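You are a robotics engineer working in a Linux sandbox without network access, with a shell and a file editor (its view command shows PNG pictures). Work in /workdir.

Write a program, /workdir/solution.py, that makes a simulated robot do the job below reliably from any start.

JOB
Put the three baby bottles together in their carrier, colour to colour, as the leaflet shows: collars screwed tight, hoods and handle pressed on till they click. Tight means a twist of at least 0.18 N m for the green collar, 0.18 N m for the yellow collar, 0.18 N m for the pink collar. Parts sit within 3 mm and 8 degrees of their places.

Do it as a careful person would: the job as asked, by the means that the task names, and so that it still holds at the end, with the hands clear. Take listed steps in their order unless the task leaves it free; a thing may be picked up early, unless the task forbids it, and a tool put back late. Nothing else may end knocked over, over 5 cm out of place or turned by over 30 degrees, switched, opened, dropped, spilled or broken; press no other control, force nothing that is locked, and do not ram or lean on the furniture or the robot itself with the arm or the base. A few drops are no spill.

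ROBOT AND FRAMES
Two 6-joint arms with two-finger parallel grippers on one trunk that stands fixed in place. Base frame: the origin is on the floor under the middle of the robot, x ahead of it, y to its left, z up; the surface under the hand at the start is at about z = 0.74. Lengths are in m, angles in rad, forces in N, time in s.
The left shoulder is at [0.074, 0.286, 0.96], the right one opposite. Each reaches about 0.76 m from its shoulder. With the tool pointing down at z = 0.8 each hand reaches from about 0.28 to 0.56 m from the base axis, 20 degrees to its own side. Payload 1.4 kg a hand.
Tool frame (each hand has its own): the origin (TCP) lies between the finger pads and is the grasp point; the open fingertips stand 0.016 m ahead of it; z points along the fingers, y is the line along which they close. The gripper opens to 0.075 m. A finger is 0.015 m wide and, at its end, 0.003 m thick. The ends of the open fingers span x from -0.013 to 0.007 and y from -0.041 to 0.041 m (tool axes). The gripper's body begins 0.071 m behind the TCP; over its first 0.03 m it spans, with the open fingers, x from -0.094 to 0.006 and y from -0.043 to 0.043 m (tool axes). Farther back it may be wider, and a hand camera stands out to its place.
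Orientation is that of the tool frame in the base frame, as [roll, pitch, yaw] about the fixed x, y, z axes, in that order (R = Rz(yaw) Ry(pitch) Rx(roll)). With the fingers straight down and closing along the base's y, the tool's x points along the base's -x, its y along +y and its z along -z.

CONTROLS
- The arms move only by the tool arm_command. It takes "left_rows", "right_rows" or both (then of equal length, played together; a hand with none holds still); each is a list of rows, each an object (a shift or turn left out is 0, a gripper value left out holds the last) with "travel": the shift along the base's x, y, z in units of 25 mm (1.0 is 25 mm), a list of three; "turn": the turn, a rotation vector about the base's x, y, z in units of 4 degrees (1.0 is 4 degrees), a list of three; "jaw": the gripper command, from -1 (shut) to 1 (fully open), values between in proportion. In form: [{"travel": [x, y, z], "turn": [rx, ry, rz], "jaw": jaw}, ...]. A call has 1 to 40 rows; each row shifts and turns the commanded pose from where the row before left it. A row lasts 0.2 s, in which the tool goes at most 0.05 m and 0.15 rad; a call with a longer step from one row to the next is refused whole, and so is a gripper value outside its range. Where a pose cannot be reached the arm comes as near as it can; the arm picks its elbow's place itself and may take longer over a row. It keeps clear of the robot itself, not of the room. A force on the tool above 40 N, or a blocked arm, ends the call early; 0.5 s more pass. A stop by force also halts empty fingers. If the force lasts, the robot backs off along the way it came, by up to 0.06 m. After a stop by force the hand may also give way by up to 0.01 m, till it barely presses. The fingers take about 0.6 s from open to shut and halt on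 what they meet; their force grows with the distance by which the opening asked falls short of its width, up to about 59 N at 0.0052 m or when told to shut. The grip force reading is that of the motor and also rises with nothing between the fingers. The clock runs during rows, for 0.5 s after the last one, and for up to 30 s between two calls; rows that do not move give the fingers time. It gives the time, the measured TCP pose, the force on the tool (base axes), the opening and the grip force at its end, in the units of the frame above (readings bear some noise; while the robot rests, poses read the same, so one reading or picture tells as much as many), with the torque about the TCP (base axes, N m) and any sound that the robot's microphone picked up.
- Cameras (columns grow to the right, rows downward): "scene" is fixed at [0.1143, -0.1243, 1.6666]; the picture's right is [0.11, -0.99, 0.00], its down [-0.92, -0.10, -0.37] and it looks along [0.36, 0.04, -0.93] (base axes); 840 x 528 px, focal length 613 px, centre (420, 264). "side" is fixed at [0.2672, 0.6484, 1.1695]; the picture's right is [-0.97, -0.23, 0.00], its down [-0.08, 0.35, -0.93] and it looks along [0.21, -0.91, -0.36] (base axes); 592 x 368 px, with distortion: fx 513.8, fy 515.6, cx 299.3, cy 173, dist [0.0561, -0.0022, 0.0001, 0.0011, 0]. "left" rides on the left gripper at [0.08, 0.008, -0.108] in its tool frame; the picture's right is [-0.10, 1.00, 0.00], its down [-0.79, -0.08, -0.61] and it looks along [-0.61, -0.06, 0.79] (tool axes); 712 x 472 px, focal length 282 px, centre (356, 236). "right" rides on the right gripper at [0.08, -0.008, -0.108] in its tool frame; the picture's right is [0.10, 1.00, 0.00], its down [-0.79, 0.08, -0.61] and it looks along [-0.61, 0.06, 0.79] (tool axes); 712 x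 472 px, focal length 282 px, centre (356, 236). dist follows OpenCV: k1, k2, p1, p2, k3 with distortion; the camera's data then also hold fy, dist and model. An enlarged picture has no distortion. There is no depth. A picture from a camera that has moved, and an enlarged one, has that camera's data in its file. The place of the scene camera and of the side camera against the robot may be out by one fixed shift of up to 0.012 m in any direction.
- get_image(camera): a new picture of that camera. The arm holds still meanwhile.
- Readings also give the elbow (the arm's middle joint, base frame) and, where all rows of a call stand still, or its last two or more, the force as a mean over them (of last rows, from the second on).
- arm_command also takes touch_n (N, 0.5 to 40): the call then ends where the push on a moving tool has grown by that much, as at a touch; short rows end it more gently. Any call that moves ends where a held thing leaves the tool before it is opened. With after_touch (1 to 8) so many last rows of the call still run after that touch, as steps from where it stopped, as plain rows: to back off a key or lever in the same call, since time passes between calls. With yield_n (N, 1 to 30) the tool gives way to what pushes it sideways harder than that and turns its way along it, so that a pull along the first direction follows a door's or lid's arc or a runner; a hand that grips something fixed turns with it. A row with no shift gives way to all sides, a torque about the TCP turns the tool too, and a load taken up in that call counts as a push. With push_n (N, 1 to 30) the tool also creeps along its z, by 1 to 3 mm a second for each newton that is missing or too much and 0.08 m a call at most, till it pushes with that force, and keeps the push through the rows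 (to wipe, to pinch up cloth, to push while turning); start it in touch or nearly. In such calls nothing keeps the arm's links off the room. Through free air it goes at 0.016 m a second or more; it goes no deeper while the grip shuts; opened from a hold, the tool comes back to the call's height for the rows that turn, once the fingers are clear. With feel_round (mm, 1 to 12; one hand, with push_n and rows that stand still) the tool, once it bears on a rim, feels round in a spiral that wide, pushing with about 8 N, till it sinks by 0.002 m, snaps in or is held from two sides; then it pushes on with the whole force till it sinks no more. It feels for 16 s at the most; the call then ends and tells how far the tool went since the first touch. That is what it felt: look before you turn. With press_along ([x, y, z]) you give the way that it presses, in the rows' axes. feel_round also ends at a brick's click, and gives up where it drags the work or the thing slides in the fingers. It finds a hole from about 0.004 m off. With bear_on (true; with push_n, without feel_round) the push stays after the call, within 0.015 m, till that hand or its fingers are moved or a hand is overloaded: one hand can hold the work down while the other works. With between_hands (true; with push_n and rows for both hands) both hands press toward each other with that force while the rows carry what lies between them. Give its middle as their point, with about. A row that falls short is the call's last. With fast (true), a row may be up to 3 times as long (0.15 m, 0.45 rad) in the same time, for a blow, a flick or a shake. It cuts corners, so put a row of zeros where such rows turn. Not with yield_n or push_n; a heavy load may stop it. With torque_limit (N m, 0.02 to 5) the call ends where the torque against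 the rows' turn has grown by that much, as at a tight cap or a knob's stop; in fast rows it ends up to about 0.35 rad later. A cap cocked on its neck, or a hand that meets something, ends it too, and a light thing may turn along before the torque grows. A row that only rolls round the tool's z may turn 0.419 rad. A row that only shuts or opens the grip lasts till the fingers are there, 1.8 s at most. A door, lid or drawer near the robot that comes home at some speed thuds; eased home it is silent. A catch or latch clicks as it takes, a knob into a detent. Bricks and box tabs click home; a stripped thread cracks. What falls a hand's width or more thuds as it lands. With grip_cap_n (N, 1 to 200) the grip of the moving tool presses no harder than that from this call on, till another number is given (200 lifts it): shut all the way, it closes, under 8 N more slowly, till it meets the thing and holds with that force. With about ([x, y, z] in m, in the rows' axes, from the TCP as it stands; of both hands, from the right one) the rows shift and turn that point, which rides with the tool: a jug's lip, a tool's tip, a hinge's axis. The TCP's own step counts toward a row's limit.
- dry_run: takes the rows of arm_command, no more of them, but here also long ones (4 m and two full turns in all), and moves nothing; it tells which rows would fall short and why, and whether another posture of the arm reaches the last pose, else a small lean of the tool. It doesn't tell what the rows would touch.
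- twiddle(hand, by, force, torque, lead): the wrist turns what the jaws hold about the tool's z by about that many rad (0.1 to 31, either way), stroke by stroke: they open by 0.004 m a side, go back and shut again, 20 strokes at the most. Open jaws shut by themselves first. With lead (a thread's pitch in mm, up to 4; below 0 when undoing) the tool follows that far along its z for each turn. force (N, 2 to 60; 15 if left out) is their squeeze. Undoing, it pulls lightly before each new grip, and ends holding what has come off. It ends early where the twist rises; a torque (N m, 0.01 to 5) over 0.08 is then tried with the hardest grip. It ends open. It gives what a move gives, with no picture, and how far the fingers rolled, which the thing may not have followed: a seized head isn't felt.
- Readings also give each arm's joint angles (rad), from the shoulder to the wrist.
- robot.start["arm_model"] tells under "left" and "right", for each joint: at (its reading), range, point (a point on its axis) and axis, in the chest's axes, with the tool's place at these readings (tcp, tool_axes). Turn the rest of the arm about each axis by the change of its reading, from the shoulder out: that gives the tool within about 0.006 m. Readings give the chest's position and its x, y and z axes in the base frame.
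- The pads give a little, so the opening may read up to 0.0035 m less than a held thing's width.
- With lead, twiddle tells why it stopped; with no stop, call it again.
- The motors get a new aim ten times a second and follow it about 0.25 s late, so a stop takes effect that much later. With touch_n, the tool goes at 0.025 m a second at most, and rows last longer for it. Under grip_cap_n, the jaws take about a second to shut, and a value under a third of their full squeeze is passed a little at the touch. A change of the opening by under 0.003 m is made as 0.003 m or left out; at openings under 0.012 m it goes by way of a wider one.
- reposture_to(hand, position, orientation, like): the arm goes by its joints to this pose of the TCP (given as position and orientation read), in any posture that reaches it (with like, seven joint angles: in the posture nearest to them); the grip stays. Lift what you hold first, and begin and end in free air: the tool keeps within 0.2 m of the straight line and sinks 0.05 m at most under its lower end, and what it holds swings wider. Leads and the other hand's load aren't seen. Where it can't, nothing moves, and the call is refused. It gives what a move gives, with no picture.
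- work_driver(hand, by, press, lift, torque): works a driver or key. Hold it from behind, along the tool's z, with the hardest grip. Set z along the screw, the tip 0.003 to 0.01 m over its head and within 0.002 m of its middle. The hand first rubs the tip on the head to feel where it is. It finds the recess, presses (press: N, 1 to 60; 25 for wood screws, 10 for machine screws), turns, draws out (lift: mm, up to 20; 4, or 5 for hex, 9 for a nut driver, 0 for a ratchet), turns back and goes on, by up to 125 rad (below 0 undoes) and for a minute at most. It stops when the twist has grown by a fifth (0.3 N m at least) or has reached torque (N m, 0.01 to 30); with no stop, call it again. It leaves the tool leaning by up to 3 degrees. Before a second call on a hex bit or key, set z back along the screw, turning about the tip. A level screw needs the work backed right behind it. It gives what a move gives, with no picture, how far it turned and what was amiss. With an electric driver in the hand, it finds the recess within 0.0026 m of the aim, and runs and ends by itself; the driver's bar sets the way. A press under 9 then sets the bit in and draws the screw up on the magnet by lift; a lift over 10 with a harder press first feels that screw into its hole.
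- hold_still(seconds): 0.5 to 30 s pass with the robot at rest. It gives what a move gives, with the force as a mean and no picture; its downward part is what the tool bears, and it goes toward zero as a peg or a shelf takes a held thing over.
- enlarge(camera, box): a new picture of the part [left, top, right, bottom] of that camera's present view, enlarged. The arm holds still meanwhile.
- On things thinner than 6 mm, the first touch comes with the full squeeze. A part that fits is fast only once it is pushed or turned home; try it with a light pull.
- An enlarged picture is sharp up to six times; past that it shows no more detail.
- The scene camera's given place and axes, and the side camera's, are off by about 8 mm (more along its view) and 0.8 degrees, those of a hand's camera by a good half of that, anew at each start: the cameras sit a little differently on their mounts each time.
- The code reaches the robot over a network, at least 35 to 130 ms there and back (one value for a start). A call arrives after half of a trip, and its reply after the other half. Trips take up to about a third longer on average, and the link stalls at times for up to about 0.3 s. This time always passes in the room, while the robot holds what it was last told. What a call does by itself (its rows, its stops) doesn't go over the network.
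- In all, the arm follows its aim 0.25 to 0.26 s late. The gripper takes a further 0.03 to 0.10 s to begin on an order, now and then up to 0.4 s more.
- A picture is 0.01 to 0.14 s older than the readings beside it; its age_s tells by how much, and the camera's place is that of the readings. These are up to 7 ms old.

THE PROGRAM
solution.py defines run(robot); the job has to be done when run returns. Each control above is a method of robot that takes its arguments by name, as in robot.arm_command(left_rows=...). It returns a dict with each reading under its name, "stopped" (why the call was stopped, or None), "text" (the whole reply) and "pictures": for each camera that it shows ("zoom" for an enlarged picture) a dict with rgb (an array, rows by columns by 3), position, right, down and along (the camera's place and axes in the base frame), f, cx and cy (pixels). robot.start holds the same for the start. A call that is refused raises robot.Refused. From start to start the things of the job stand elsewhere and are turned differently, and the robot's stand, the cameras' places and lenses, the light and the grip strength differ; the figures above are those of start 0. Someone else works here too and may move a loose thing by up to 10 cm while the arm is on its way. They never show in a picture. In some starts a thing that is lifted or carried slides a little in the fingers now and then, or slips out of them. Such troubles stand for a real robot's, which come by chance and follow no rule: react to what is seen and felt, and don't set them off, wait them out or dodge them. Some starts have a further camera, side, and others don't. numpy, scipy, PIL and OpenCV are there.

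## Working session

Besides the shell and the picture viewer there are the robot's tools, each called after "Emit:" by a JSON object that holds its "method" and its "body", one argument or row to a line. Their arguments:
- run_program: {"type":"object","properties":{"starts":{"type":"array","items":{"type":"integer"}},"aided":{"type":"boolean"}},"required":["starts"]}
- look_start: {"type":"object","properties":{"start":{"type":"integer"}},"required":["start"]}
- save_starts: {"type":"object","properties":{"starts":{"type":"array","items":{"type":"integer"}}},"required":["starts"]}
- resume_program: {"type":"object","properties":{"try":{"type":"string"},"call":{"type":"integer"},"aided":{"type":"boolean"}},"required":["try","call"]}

Start 0 reads:
t: 0.0
left_position: [0.2722, 0.0425, 0.9562]
left_orientation: [-3.138, 0.018, 3.135]
left_ft_force: [-0.3, -0.1, 0.4]
left_moment: [0.02, 0.02, 0.02]
left_width: 0.075
left_gripper_force: 0.0
left_joint angles: [0.792, 0.34, 0.0, 1.518, 1.269, 1.58, 0.785]
left_elbow: [0.136, 0.2229, 1.209]
right_position: [0.364, -0.2764, 0.9559]
right_orientation: [-3.133, 0.009, -3.14]
right_ft_force: [-0.2, -0.7, 0.2]
right_moment: [-0.03, -0.01, 0.0]
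right_width: 0.075
right_gripper_force: 0.0
right_joint angles: [0.072, 0.288, 0.0, 1.59, 1.255, 1.58, 0.072]
right_elbow: [0.1551, -0.2931, 1.213]
chest position: [0.0001, 0.0001, 0.96]
chest axes: [[1.0, 0.0, 0.0], [0.0, 1.0, 0.0], [0.0, 0.0, 1.0]]
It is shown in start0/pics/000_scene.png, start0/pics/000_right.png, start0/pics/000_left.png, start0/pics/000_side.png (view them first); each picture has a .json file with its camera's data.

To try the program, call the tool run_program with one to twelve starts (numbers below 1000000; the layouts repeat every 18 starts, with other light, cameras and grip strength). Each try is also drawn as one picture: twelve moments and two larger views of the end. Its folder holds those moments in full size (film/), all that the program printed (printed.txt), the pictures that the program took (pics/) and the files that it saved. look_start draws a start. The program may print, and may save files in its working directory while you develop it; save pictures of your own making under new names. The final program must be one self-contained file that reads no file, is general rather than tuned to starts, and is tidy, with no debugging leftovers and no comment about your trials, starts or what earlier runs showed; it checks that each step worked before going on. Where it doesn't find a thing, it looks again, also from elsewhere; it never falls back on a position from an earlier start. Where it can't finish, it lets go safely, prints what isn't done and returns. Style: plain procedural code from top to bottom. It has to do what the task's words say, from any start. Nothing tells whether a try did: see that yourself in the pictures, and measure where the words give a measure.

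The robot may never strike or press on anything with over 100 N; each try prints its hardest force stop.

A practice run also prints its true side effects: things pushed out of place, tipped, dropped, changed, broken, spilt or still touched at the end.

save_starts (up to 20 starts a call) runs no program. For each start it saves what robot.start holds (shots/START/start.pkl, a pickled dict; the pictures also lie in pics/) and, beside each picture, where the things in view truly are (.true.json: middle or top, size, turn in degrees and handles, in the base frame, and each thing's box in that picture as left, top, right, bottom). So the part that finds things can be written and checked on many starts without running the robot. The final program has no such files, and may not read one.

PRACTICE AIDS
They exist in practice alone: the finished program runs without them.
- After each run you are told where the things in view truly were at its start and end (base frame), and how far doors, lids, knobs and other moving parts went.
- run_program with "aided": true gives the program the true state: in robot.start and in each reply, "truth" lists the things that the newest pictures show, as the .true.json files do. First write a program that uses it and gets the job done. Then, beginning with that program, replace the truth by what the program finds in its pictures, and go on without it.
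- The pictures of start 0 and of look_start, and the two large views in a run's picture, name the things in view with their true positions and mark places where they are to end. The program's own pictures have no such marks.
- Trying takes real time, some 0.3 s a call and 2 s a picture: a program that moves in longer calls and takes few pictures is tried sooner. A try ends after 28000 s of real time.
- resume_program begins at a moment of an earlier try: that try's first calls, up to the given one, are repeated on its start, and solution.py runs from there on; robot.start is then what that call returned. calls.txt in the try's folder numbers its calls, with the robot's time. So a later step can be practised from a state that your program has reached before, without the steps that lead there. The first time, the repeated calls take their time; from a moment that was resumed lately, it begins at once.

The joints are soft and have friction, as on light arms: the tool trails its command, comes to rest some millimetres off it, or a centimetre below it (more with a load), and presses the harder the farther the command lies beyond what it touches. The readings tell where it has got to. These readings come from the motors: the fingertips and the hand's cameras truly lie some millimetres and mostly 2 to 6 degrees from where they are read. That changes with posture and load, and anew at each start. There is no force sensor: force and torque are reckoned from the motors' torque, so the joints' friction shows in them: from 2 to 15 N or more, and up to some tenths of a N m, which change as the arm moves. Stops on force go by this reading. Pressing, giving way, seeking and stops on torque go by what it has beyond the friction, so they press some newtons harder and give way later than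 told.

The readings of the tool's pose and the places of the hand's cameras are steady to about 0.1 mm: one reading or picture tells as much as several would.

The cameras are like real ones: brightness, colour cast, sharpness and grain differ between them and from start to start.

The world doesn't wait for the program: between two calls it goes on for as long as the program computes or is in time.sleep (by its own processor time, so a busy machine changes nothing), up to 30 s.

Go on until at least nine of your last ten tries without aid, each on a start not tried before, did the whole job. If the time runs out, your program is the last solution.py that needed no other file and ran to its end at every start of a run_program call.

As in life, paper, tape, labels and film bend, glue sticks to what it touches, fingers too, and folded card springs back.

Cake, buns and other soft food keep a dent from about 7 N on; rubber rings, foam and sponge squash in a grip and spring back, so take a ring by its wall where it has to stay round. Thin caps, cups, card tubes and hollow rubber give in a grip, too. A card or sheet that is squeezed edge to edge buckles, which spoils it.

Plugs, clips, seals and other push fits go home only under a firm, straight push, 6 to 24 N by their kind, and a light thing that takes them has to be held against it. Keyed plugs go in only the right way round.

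```bash
cd /workdir; ls -laR . | head -50; cat start0/pics/*.json; nproc; free -g; python3 -V
```

```text
.:
total 16
drwxr-xr-x  4 agent agent 4096 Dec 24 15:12 .
drwxr-xr-x 22 root  root  4096 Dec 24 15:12 ..
drwxr-xr-x  2 agent agent 4096 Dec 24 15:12 pics
drwxr-xr-x  3 agent agent 4096 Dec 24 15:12 start0

./pics:
total 8
drwxr-xr-x 2 agent agent 4096 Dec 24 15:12 .
drwxr-xr-x 4 agent agent 4096 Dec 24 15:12 ..

./start0:
total 12
drwxr-xr-x 3 agent agent 4096 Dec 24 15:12 .
drwxr-xr-x 4 agent agent 4096 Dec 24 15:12 ..
drwxr-xr-x 2 agent agent 4096 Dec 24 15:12 pics

./start0/pics:
total 2060
drwxr-xr-x 2 agent agent   4096 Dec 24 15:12 .
drwxr-xr-x 3 agent agent   4096 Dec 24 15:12 ..
-rw-r--r-- 1 agent agent    196 Jan  1  1970 000_left.json
-rw-r--r-- 1 agent agent 426599 Jan  1  1970 000_left.png
-rw-r--r-- 1 agent agent    198 Jan  1  1970 000_right.json
-rw-r--r-- 1 agent agent 525278 Jan  1  1970 000_right.png
-rw-r--r-- 1 agent agent    199 Jan  1  1970 000_scene.json
-rw-r--r-- 1 agent agent 729221 Jan  1  1970 000_scene.png
-rw-r--r-- 1 agent agent    276 Jan  1  1970 000_side.json
-rw-r--r-- 1 agent agent 390648 Jan  1  1970 000_side.png
{"position": [0.1909, 0.0515, 1.062], "right": [0.105, 0.9945, -0.0026], "down": [0.7759, -0.0803, 0.6257], "along": [0.622, -0.0677, -0.7801], "f": 281.6, "cx": 356.0, "cy": 236.0, "age_s": 0.05}{"position": [0.2836, -0.2825, 1.0626], "right": [-0.0978, 0.9952, -0.0087], "down": [0.781, 0.0822, 0.6192], "along": [0.6168, 0.0537, -0.7852], "f": 281.6, "cx": 356.0, "cy": 236.0, "age_s": 0.02}{"position": [0.1143, -0.1243, 1.6666], "right": [0.1108, -0.9938, 0.0], "down": [-0.9248, -0.1032, -0.3661], "along": [0.3639, 0.0406, -0.9306], "f": 613.3, "cx": 420.0, "cy": 264.0, "age_s": 0.107}{"position": [0.2672, 0.6484, 1.1695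], "right": [-0.9734, -0.2289, 0.0], "down": [-0.0828, 0.352, -0.9323], "along": [0.2134, -0.9076, -0.3616], "f": 513.8, "cx": 299.3, "cy": 173.0, "fy": 515.6, "dist": [0.0561, -0.0022, 0.0001, 0.0011, 0], "model": "radial", "age_s": 0.049}2
               total        used        free      shared  buff/cache   available
Mem:               3           0           3           0           0           3
Swap:              0           0           0
Python 3.13.15
```

View /workdir/start0/pics/000_scene.png

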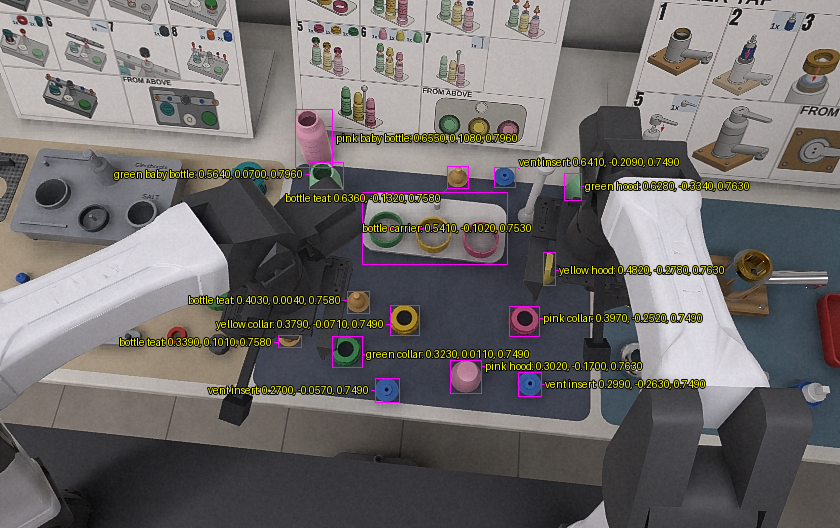

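View /workdir/start0/pics/000_right.png

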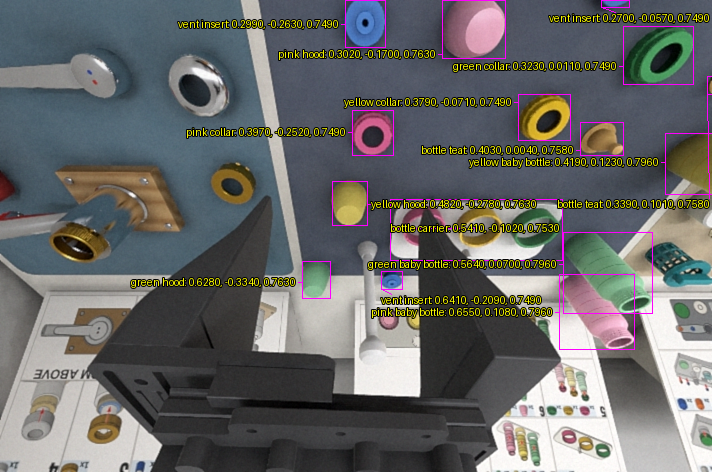

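View /workdir/start0/pics/000_left.png

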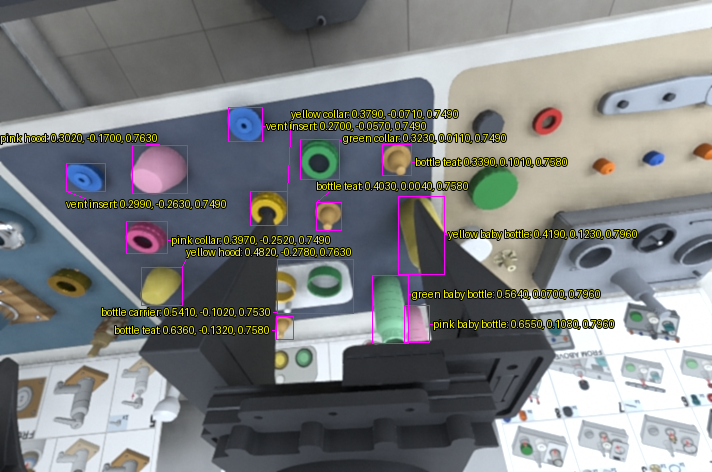

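View /workdir/start0/pics/000_side.png

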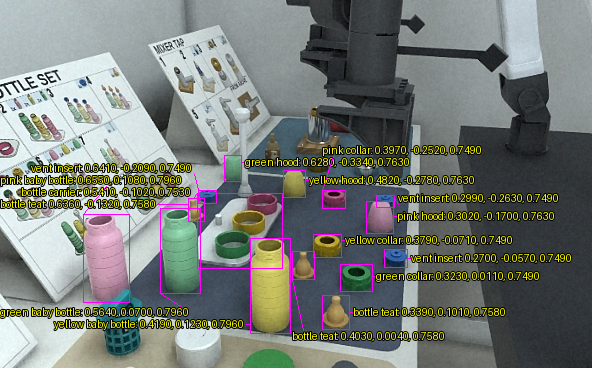

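Emit:
{"method": "save_starts", "body": {
  "starts": [0,1,2,3,4,5,6,7,8,9,10,11,12,13,14,15,16,17]
}}

```text
shots/0: start.pkl, pics/000_scene.true.json, pics/000_right.true.json, pics/000_left.true.json, pics/000_side.true.json
shots/1: start.pkl, pics/000_scene.true.json, pics/000_right.true.json, pics/000_left.true.json, pics/000_side.true.json
shots/2: start.pkl, pics/000_scene.true.json, pics/000_right.true.json, pics/000_left.true.json, pics/000_side.true.json
shots/3: start.pkl, pics/000_scene.true.json, pics/000_right.true.json, pics/000_left.true.json, pics/000_side.true.json
shots/4: start.pkl, pics/000_scene.true.json, pics/000_right.true.json, pics/000_left.true.json, pics/000_side.true.json
shots/5: start.pkl, pics/000_scene.true.json, pics/000_right.true.json, pics/000_left.true.json, pics/000_side.true.json
shots/6: start.pkl, pics/000_scene.true.json, pics/000_right.true.json, pics/000_left.true.json, pics/000_side.true.json
shots/7: start.pkl, pics/000_scene.true.json, pics/000_right.true.json, pics/000_left.true.json, pics/000_side.true.json
shots/8: start.pkl, pics/000_scene.true.json, pics/000_right.true.json, pics/000_left.true.json, pics/000_side.true.json
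shots/9: start.pkl, pics/000_scene.true.json, pics/000_right.true.json, pics/000_left.true.json, pics/000_side.true.json
shots/10: start.pkl, pics/000_scene.true.json, pics/000_right.true.json, pics/000_left.true.json, pics/000_side.true.json
shots/11: start.pkl, pics/000_scene.true.json, pics/000_right.true.json, pics/000_left.true.json, pics/000_side.true.json
shots/12: start.pkl, pics/000_scene.true.json, pics/000_right.true.json, pics/000_left.true.json, pics/000_side.true.json
shots/13: start.pkl, pics/000_scene.true.json, pics/000_right.true.json, pics/000_left.true.json, pics/000_side.true.json
shots/14: start.pkl, pics/000_scene.true.json, pics/000_right.true.json, pics/000_left.true.json, pics/000_side.true.json
shots/15: start.pkl, pics/000_scene.true.json, pics/000_right.true.json, pics/000_left.true.json, pics/000_side.true.json
shots/16: start.pkl, pics/000_scene.true.json, pics/000_right.true.json, pics/000_left.true.json, pics/000_side.true.json
shots/17: start.pkl, pics/000_scene.true.json, pics/000_right.true.json, pics/000_left.true.json, pics/000_side.true.json
```

```bash
cd /workdir; ls -R shots | head -40; cat shots/0/pics/*scene*.true.json; pip list 2>/dev/null
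```

```text
shots:
0
1
10
11
12
13
14
15
16
17
2
3
4
5
6
7
8
9

shots/0:
pics
start.pkl

shots/0/pics:
000_left.json
000_left.png
000_left.true.json
000_right.json
000_right.png
000_right.true.json
000_scene.json
000_scene.png
000_scene.true.json
000_side.json
000_side.png
000_side.true.json

shots/1:
pics
{"time_s": 0.0, "things": [{"name": "bottle carrier", "centre": [0.541, -0.102, 0.753], "size": [0.23, 0.105, 0.027], "yaw": -91.0, "tilt": 0, "foot_top_z": [0.74, 0.767], "box": [362, 192, 507, 264]}, {"name": "green baby bottle", "centre": [0.564, 0.07, 0.796], "size": [0.048, 0.048, 0.112], "yaw": 32.0, "tilt": 0, "foot_top_z": [0.74, 0.852], "box": [309, 162, 343, 189]}, {"name": "vent insert", "centre": [0.27, -0.057, 0.749], "size": [0.034, 0.033, 0.017], "yaw": 95.0, "tilt": 0, "foot_top_z": [0.74, 0.757], "box": [375, 378, 399, 402]}, {"name": "bottle teat", "centre": [0.403, 0.004, 0.758], "size": [0.034, 0.033, 0.036], "yaw": 17.0, "tilt": 0, "foot_top_z": [0.74, 0.776], "box": [347, 291, 369, 313]}, {"name": "yellow baby bottle", "centre": [0.419, 0.123, 0.796], "size": [0.048, 0.048, 0.112], "yaw": 146.0, "tilt": 0, "foot_top_z": [0.74, 0.852]}, {"name": "vent insert", "centre": [0.299, -0.263, 0.749], "size": [0.034, 0.033, 0.017], "yaw": 97.0, "tilt": 0, "foot_top_z": [0.74, 0.757], "box": [518, 372, 541, 396]}, {"name": "bottle teat", "centre": [0.339, 0.101, 0.758], "size": [0.034, 0.033, 0.036], "yaw": -174.0, "tilt": 0, "foot_top_z": [0.74, 0.776], "box": [278, 335, 301, 347]}, {"name": "pink baby bottle", "centre": [0.655, 0.108, 0.796], "size": [0.048, 0.048, 0.112], "yaw": -172.0, "tilt": 0, "foot_top_z": [0.74, 0.852], "box": [295, 109, 332, 167]}, {"name": "vent insert", "centre": [0.641, -0.209, 0.749], "size": [0.034, 0.033, 0.017], "yaw": 138.0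, "tilt": 0, "foot_top_z": [0.74, 0.757], "box": [494, 167, 515, 187]}, {"name": "bottle teat", "centre": [0.636, -0.132, 0.758], "size": [0.034, 0.033, 0.036], "yaw": -140.0, "tilt": 0, "foot_top_z": [0.74, 0.776], "box": [447, 166, 468, 188]}, {"name": "green collar", "centre": [0.323, 0.011, 0.749], "size": [0.045, 0.045, 0.018], "yaw": -106.0, "tilt": 0, "foot_top_z": [0.74, 0.758], "box": [332, 336, 362, 367]}, {"name": "green hood", "centre": [0.628, -0.334, 0.763], "size": [0.045, 0.045, 0.045], "yaw": -98.0, "tilt": 0, "foot_top_z": [0.74, 0.785], "box": [564, 173, 581, 200]}, {"name": "yellow collar", "centre": [0.379, -0.071, 0.749], "size": [0.045, 0.045, 0.018], "yaw": 63.0, "tilt": 0, "foot_top_z": [0.74, 0.758], "box": [390, 305, 419, 335]}, {"name": "yellow hood", "centre": [0.482, -0.278, 0.763], "size": [0.045, 0.045, 0.045], "yaw": 141.0, "tilt": 0, "foot_top_z": [0.74, 0.785], "box": [543, 252, 555, 285]}, {"name": "pink collar", "centre": [0.397, -0.252, 0.749], "size": [0.045, 0.045, 0.018], "yaw": -83.0, "tilt": 0, "foot_top_z": [0.74, 0.758], "box": [509, 306, 539, 336]}, {"name": "pink hood", "centre": [0.302, -0.17, 0.763], "size": [0.045, 0.045, 0.045], "yaw": -168.0, "tilt": 0, "foot_top_z": [0.74, 0.785], "box": [450, 360, 481, 393]}]}
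```

```bash
cd /workdir; python3 -c "
import pickle,json,glob
d=pickle.load(open('shots/0/start.pkl','rb'))
for k,v in d.items():
    if k=='pictures':
        for c,p in v.items(): print(c,{a:(b if a!='rgb' else b.shape) for a,b in p.items()})
    else: print(k,v)
for s in range(18):
    print('---',s, [f.split('/')[-1] for f in glob.glob(f'shots/{s}/pics/*.png')])
    d=pickle.load(open(f'shots/{s}/start.pkl','rb'))
    print(d['left_position'],d['right_position'],d['chest position'], d['pictures']['scene']['position'],d['pictures']['scene']['f'])
"
python3 -c "import numpy,scipy,cv2,PIL;print(numpy.__version__,scipy.__version__,cv2.__version__,PIL.__version__)"; python3 -c "import matplotlib"; python3 -c "import torch"; python3 -c "import sklearn"; which gcc g++ cc
```

```text
stopped None
text t: 0.0
left_position: [0.2722, 0.0425, 0.9562]
left_orientation: [-3.138, 0.018, 3.135]
left_ft_force: [-0.3, -0.1, 0.4]
left_moment: [0.02, 0.02, 0.02]
left_width: 0.075
left_gripper_force: 0.0
left_joint angles: [0.792, 0.34, 0.0, 1.518, 1.269, 1.58, 0.785]
left_elbow: [0.136, 0.2229, 1.209]
right_position: [0.364, -0.2764, 0.9559]
right_orientation: [-3.133, 0.009, -3.14]
right_ft_force: [-0.2, -0.7, 0.2]
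right_moment: [-0.03, -0.01, 0.0]
right_width: 0.075
right_gripper_force: 0.0
right_joint angles: [0.072, 0.288, 0.0, 1.59, 1.255, 1.58, 0.072]
right_elbow: [0.1551, -0.2931, 1.213]
chest position: [0.0001, 0.0001, 0.96]
chest axes: [[1.0, 0.0, 0.0], [0.0, 1.0, 0.0], [0.0, 0.0, 1.0]]
t 0.0
left_position [0.2722, 0.0425, 0.9562]
left_orientation [-3.138, 0.018, 3.135]
left_ft_force [-0.3, -0.1, 0.4]
left_moment [0.02, 0.02, 0.02]
left_width 0.075
left_gripper_force 0.0
left_joint angles [0.792, 0.34, 0.0, 1.518, 1.269, 1.58, 0.785]
left_elbow [0.136, 0.2229, 1.209]
right_position [0.364, -0.2764, 0.9559]
right_orientation [-3.133, 0.009, -3.14]
right_ft_force [-0.2, -0.7, 0.2]
right_moment [-0.03, -0.01, 0.0]
right_width 0.075
right_gripper_force 0.0
right_joint angles [0.072, 0.288, 0.0, 1.59, 1.255, 1.58, 0.072]
right_elbow [0.1551, -0.2931, 1.213]
chest position [0.0001, 0.0001, 0.96]
chest axes [[1.0, 0.0, 0.0], [0.0, 1.0, 0.0], [0.0, 0.0, 1.0]]
scene {'position': array([ 0.1143, -0.1243,  1.6666]), 'right': array([ 0.1108, -0.9938,  0.    ]), 'down': array([-0.9248, -0.1032, -0.3661]), 'along': array([ 0.3639,  0.0406, -0.9306]), 'f': 613.3, 'cx': 420.0, 'cy': 264.0, 'age_s': 0.107, 'rgb': (528, 840, 3)}
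right {'position': array([ 0.2836, -0.2825,  1.0626]), 'right': array([-0.0978,  0.9952, -0.0087]), 'down': array([0.781 , 0.0822, 0.6192]), 'along': array([ 0.6168,  0.0537, -0.7852]), 'f': 281.6, 'cx': 356.0, 'cy': 236.0, 'age_s': 0.02, 'rgb': (472, 712, 3)}
left {'position': array([0.1909, 0.0515, 1.062 ]), 'right': array([ 0.105 ,  0.9945, -0.0026]), 'down': array([ 0.7759, -0.0803,  0.6257]), 'along': array([ 0.622 , -0.0677, -0.7801]), 'f': 281.6, 'cx': 356.0, 'cy': 236.0, 'age_s': 0.05, 'rgb': (472, 712, 3)}
side {'position': array([0.2672, 0.6484, 1.1695]), 'right': array([-0.9734, -0.2289,  0.    ]), 'down': array([-0.0828,  0.352 , -0.9323]), 'along': array([ 0.2134, -0.9076, -0.3616]), 'f': 513.8, 'cx': 299.3, 'cy': 173.0, 'fy': 515.6, 'dist': array([ 0.0561, -0.0022,  0.0001,  0.0011,  0.    ]), 'model': 'radial', 'age_s': 0.049, 'rgb': (368, 592, 3)}
arm_model {'left': {'at': [0.79255, 0.33947, 0.0, 1.51826, 1.2692, 1.5797, 0.7861], 'range': [[-2.58309, 3.01942], [-1.53589, 2.05949], [0.0, 0.0], [0.03491, 3.05433], [-1.53589, 1.53589], [0.03491, 3.10669], [-2.05949, 2.05949]], 'point': [[0.06, 0.3, -0.0409], [0.074, 0.2857, 0.0], [0.074, 0.2857, 0.0], [0.1357, 0.2231, 0.2489], [0.3126, 0.0437, 0.2371], [0.3411, 0.0148, 0.1637], [0.314, 0.0428, 0.1278]], 'axis': [[0.0, 0.0, -1.0], [0.7122, 0.702, 0.0], [0.0, 0.0, 0.0], [0.7122, 0.702, 0.0], [0.7122, 0.702, 0.0], [0.7019, -0.7121, 0.0146], [-0.0166, 0.0041, 0.9999]], 'slides': [False, False, False, False, False, False, False], 'tcp': [0.2722, 0.0425, -0.0039], 'tool_axes': [[-0.9998, 0.0064, -0.0166], [0.0065, 1.0, -0.004], [0.0166, -0.0041, -0.9999]]}, 'right': {'at': [0.07243, 0.28763, 0.0, 1.58999, 1.25524, 1.57935, 0.07103], 'range': [[-2.58309, 3.01942], [-1.53589, 2.05949], [0.0, 0.0], [0.03491, 3.05433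], [-1.53589, 1.53589], [0.03491, 3.10669], [-2.05949, 2.05949]], 'point': [[0.06, -0.3, -0.0409], [0.0799, -0.2985, 0.0], [0.0799, -0.2985, 0.0], [0.1547, -0.2931, 0.2531], [0.4057, -0.2749, 0.2363], [0.4457, -0.272, 0.1627], [0.4067, -0.2752, 0.127]], 'axis': [[0.0, 0.0, 1.0], [-0.0723, 0.9974, 0.0], [0.0, 0.0, 0.0], [-0.0723, 0.9974, 0.0], [-0.0723, 0.9974, 0.0], [-0.9973, -0.0723, -0.0087], [0.0093, -0.0079, -0.9999]], 'slides': [False, False, False, False, False, False, False], 'tcp': [0.3639, -0.2763, -0.0044], 'tool_axes': [[-1.0, -0.0013, -0.0093], [-0.0013, 1.0, -0.0079], [0.0093, -0.0079, -0.9999]]}}
--- 0 ['000_scene.png', '000_left.png', '000_right.png', '000_side.png']
[0.2722, 0.0425, 0.9562] [0.364, -0.2764, 0.9559] [0.0001, 0.0001, 0.96] [ 0.1143 -0.1243  1.6666] 613.3
--- 1 ['000_scene.png', '000_left.png', '000_right.png', '000_side.png']
[0.3006, 0.3994, 0.9542] [0.2784, -0.1908, 1.025] [0.0, 0.0001, 0.9599] [0.2807 0.1538 1.7905] 638.0
--- 2 ['000_scene.png', '000_left.png', '000_right.png', '000_side.png']
[0.3241, 0.5276, 0.9565] [0.2642, -0.459, 0.9935] [0.0002, 0.0001, 0.9602] [0.1207 0.0246 1.8233] 617.2
--- 3 ['000_scene.png', '000_left.png', '000_right.png', '000_side.png']
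[0.3604, 0.1662, 0.9554] [0.2688, -0.0586, 0.9558] [0.0, -0.0, 0.9599] [ 0.3833 -0.0207  1.7788] 545.8
--- 4 ['000_scene.png', '000_left.png', '000_right.png', '000_side.png']
[0.3818, 0.1988, 0.957] [0.3014, -0.1423, 1.0143] [0.0, 0.0001, 0.9601] [-0.0186  0.0545  2.0441] 725.3
--- 5 ['000_scene.png', '000_left.png', '000_right.png', '000_side.png']
[0.3383, 0.2041, 0.9564] [0.2923, -0.4147, 0.9542] [-0.0001, -0.0001, 0.9597] [ 0.1579 -0.0531  1.8365] 625.3
--- 6 ['000_scene.png', '000_left.png', '000_right.png', '000_side.png']
[0.2688, 0.0609, 0.9561] [0.3032, -0.2567, 1.0085] [-0.0001, -0.0001, 0.96] [0.2877 0.044  1.7474] 579.8
--- 7 ['000_scene.png', '000_left.png', '000_right.png', '000_side.png']
[0.261, 0.0916, 1.0024] [0.3705, -0.2249, 0.9559] [0.0001, 0.0001, 0.9599] [-0.0812  0.1321  1.9895] 725.3
--- 8 ['000_scene.png', '000_left.png', '000_right.png', '000_side.png']
[0.3392, 0.2019, 0.9566] [0.2836, -0.4266, 0.9883] [-0.0, -0.0, 0.9601] [ 0.2974 -0.4027  1.7293] 684.4
--- 9 ['000_scene.png', '000_left.png', '000_right.png', '000_side.png']
[0.3128, 0.1191, 0.9572] [0.3228, -0.5275, 0.9554] [0.0002, -0.0, 0.96] [ 0.2534 -0.1758  1.8117] 673.9
--- 10 ['000_scene.png', '000_left.png', '000_right.png', '000_side.png']
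[0.3414, 0.2041, 0.9557] [0.3065, -0.1169, 0.9571] [-0.0, -0.0001, 0.96] [ 0.7246 -0.1635  1.668 ] 521.1
--- 11 ['000_scene.png', '000_left.png', '000_right.png', '000_side.png']
[0.3316, 0.2176, 0.9554] [0.2695, -0.0515, 0.9559] [0.0001, 0.0, 0.96] [ 0.3741 -0.0339  2.0578] 725.3
--- 12 ['000_scene.png', '000_left.png', '000_right.png', '000_side.png']
[0.3494, 0.259, 0.9557] [0.2729, -0.0305, 0.9558] [0.0, 0.0001, 0.9602] [ 0.1556 -0.2352  2.04  ] 725.3
--- 13 ['000_scene.png', '000_left.png', '000_right.png', '000_side.png']
[0.2969, 0.1531, 1.0062] [0.2892, -0.4271, 1.0092] [-0.0001, 0.0, 0.9601] [ 0.1551 -0.1908  1.7643] 548.5
--- 14 ['000_scene.png', '000_left.png', '000_right.png', '000_side.png']
[0.307, 0.2506, 0.9548] [0.2695, -0.0381, 0.9567] [-0.0001, 0.0001, 0.9601] [0.1749 0.026  1.6956] 556.2
--- 15 ['000_scene.png', '000_left.png', '000_right.png', '000_side.png']
[0.3178, 0.111, 0.956] [0.2857, -0.1768, 1.0129] [-0.0001, 0.0, 0.9598] [0.7333 0.0374 2.1009] 725.3
--- 16 ['000_scene.png', '000_left.png', '000_right.png', '000_side.png']
[0.3132, 0.1127, 0.9563] [0.3376, -0.2014, 0.9797] [-0.0001, 0.0002, 0.96] [ 0.0401 -0.1438  1.7009] 530.6
--- 17 ['000_scene.png', '000_left.png', '000_right.png', '000_side.png']
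[0.3144, 0.1121, 0.9567] [0.3208, -0.5309, 0.9574] [-0.0, -0.0, 0.96] [ 0.3296 -0.2196  1.7431] 663.7
2.3.5 1.16.1 4.12.0 12.3.0Traceback (most recent call last):
  File "<string>", line 1, in <module>
    import matplotlib
ModuleNotFoundError: No module named 'matplotlib'
Traceback (most recent call last):
  File "<string>", line 1, in <module>
    import torch
ModuleNotFoundError: No module named 'torch'
Traceback (most recent call last):
  File "<string>", line 1, in <module>
    import sklearn
ModuleNotFoundError: No module named 'sklearn'
which: no gcc in (/usr/local/sbin:/usr/local/bin:/usr/sbin:/usr/bin:/sbin:/bin)
which: no g++ in (/usr/local/sbin:/usr/local/bin:/usr/sbin:/usr/bin:/sbin:/bin)
which: no cc in (/usr/local/sbin:/usr/local/bin:/usr/sbin:/usr/bin:/sbin:/bin)
```

View /workdir/shots/0/pics/000_scene.png

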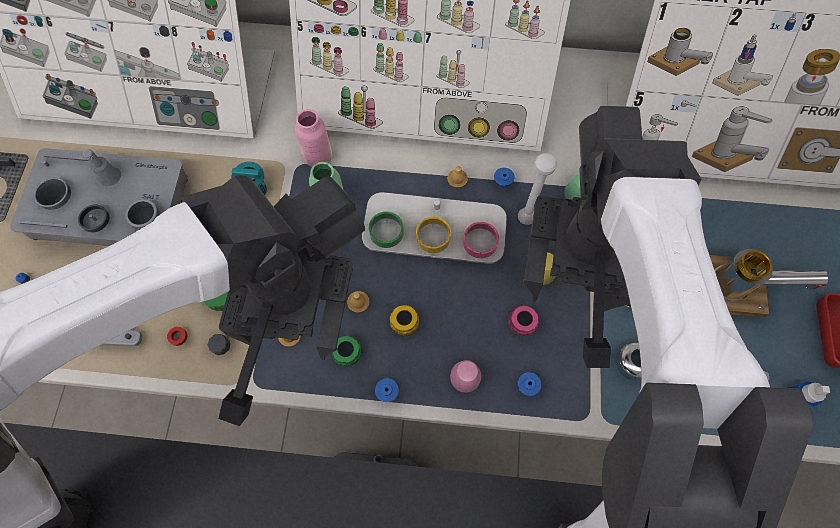

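```bash
cd /workdir; mkdir -p dev view; cat > dev/mont.py <<'E'
import sys,cv2,numpy as np
def mont(ims,cols,out,scale=1.0,labels=None):
    ims=[cv2.imread(i) if isinstance(i,str) else i for i in ims]
    h=max(i.shape[0] for i in ims); w=max(i.shape[1] for i in ims)
    rows=(len(ims)+cols-1)//cols
    M=np.zeros((rows*h,cols*w,3),np.uint8)
    for k,i in enumerate(ims):
        i=i.copy()
        if labels: cv2.putText(i,str(labels[k]),(5,20),0,0.7,(0,0,255),2)
        M[k//cols*h:k//cols*h+i.shape[0],k%cols*w:k%cols*w+i.shape[1]]=i
    if scale!=1: M=cv2.resize(M,None,fx=scale,fy=scale,interpolation=cv2.INTER_AREA if scale<1 else cv2.INTER_CUBIC)
    cv2.imwrite(out,M)
if __name__=='__main__':
    mont(sys.argv[4:],int(sys.argv[2]),sys.argv[1],float(sys.argv[3]),[a.split('/')[-1][:-4] for a in sys.argv[4:]])
E
python3 -c "
import sys;sys.path.insert(0,'dev')
from mont import *
for k in range(3):
    r=range(k*6,k*6+6)
    mont([f'shots/{s}/pics/000_scene.png' for s in r],2,f'view/sc{k}.png',1,list(r))
"
```

```text
(no output)
```

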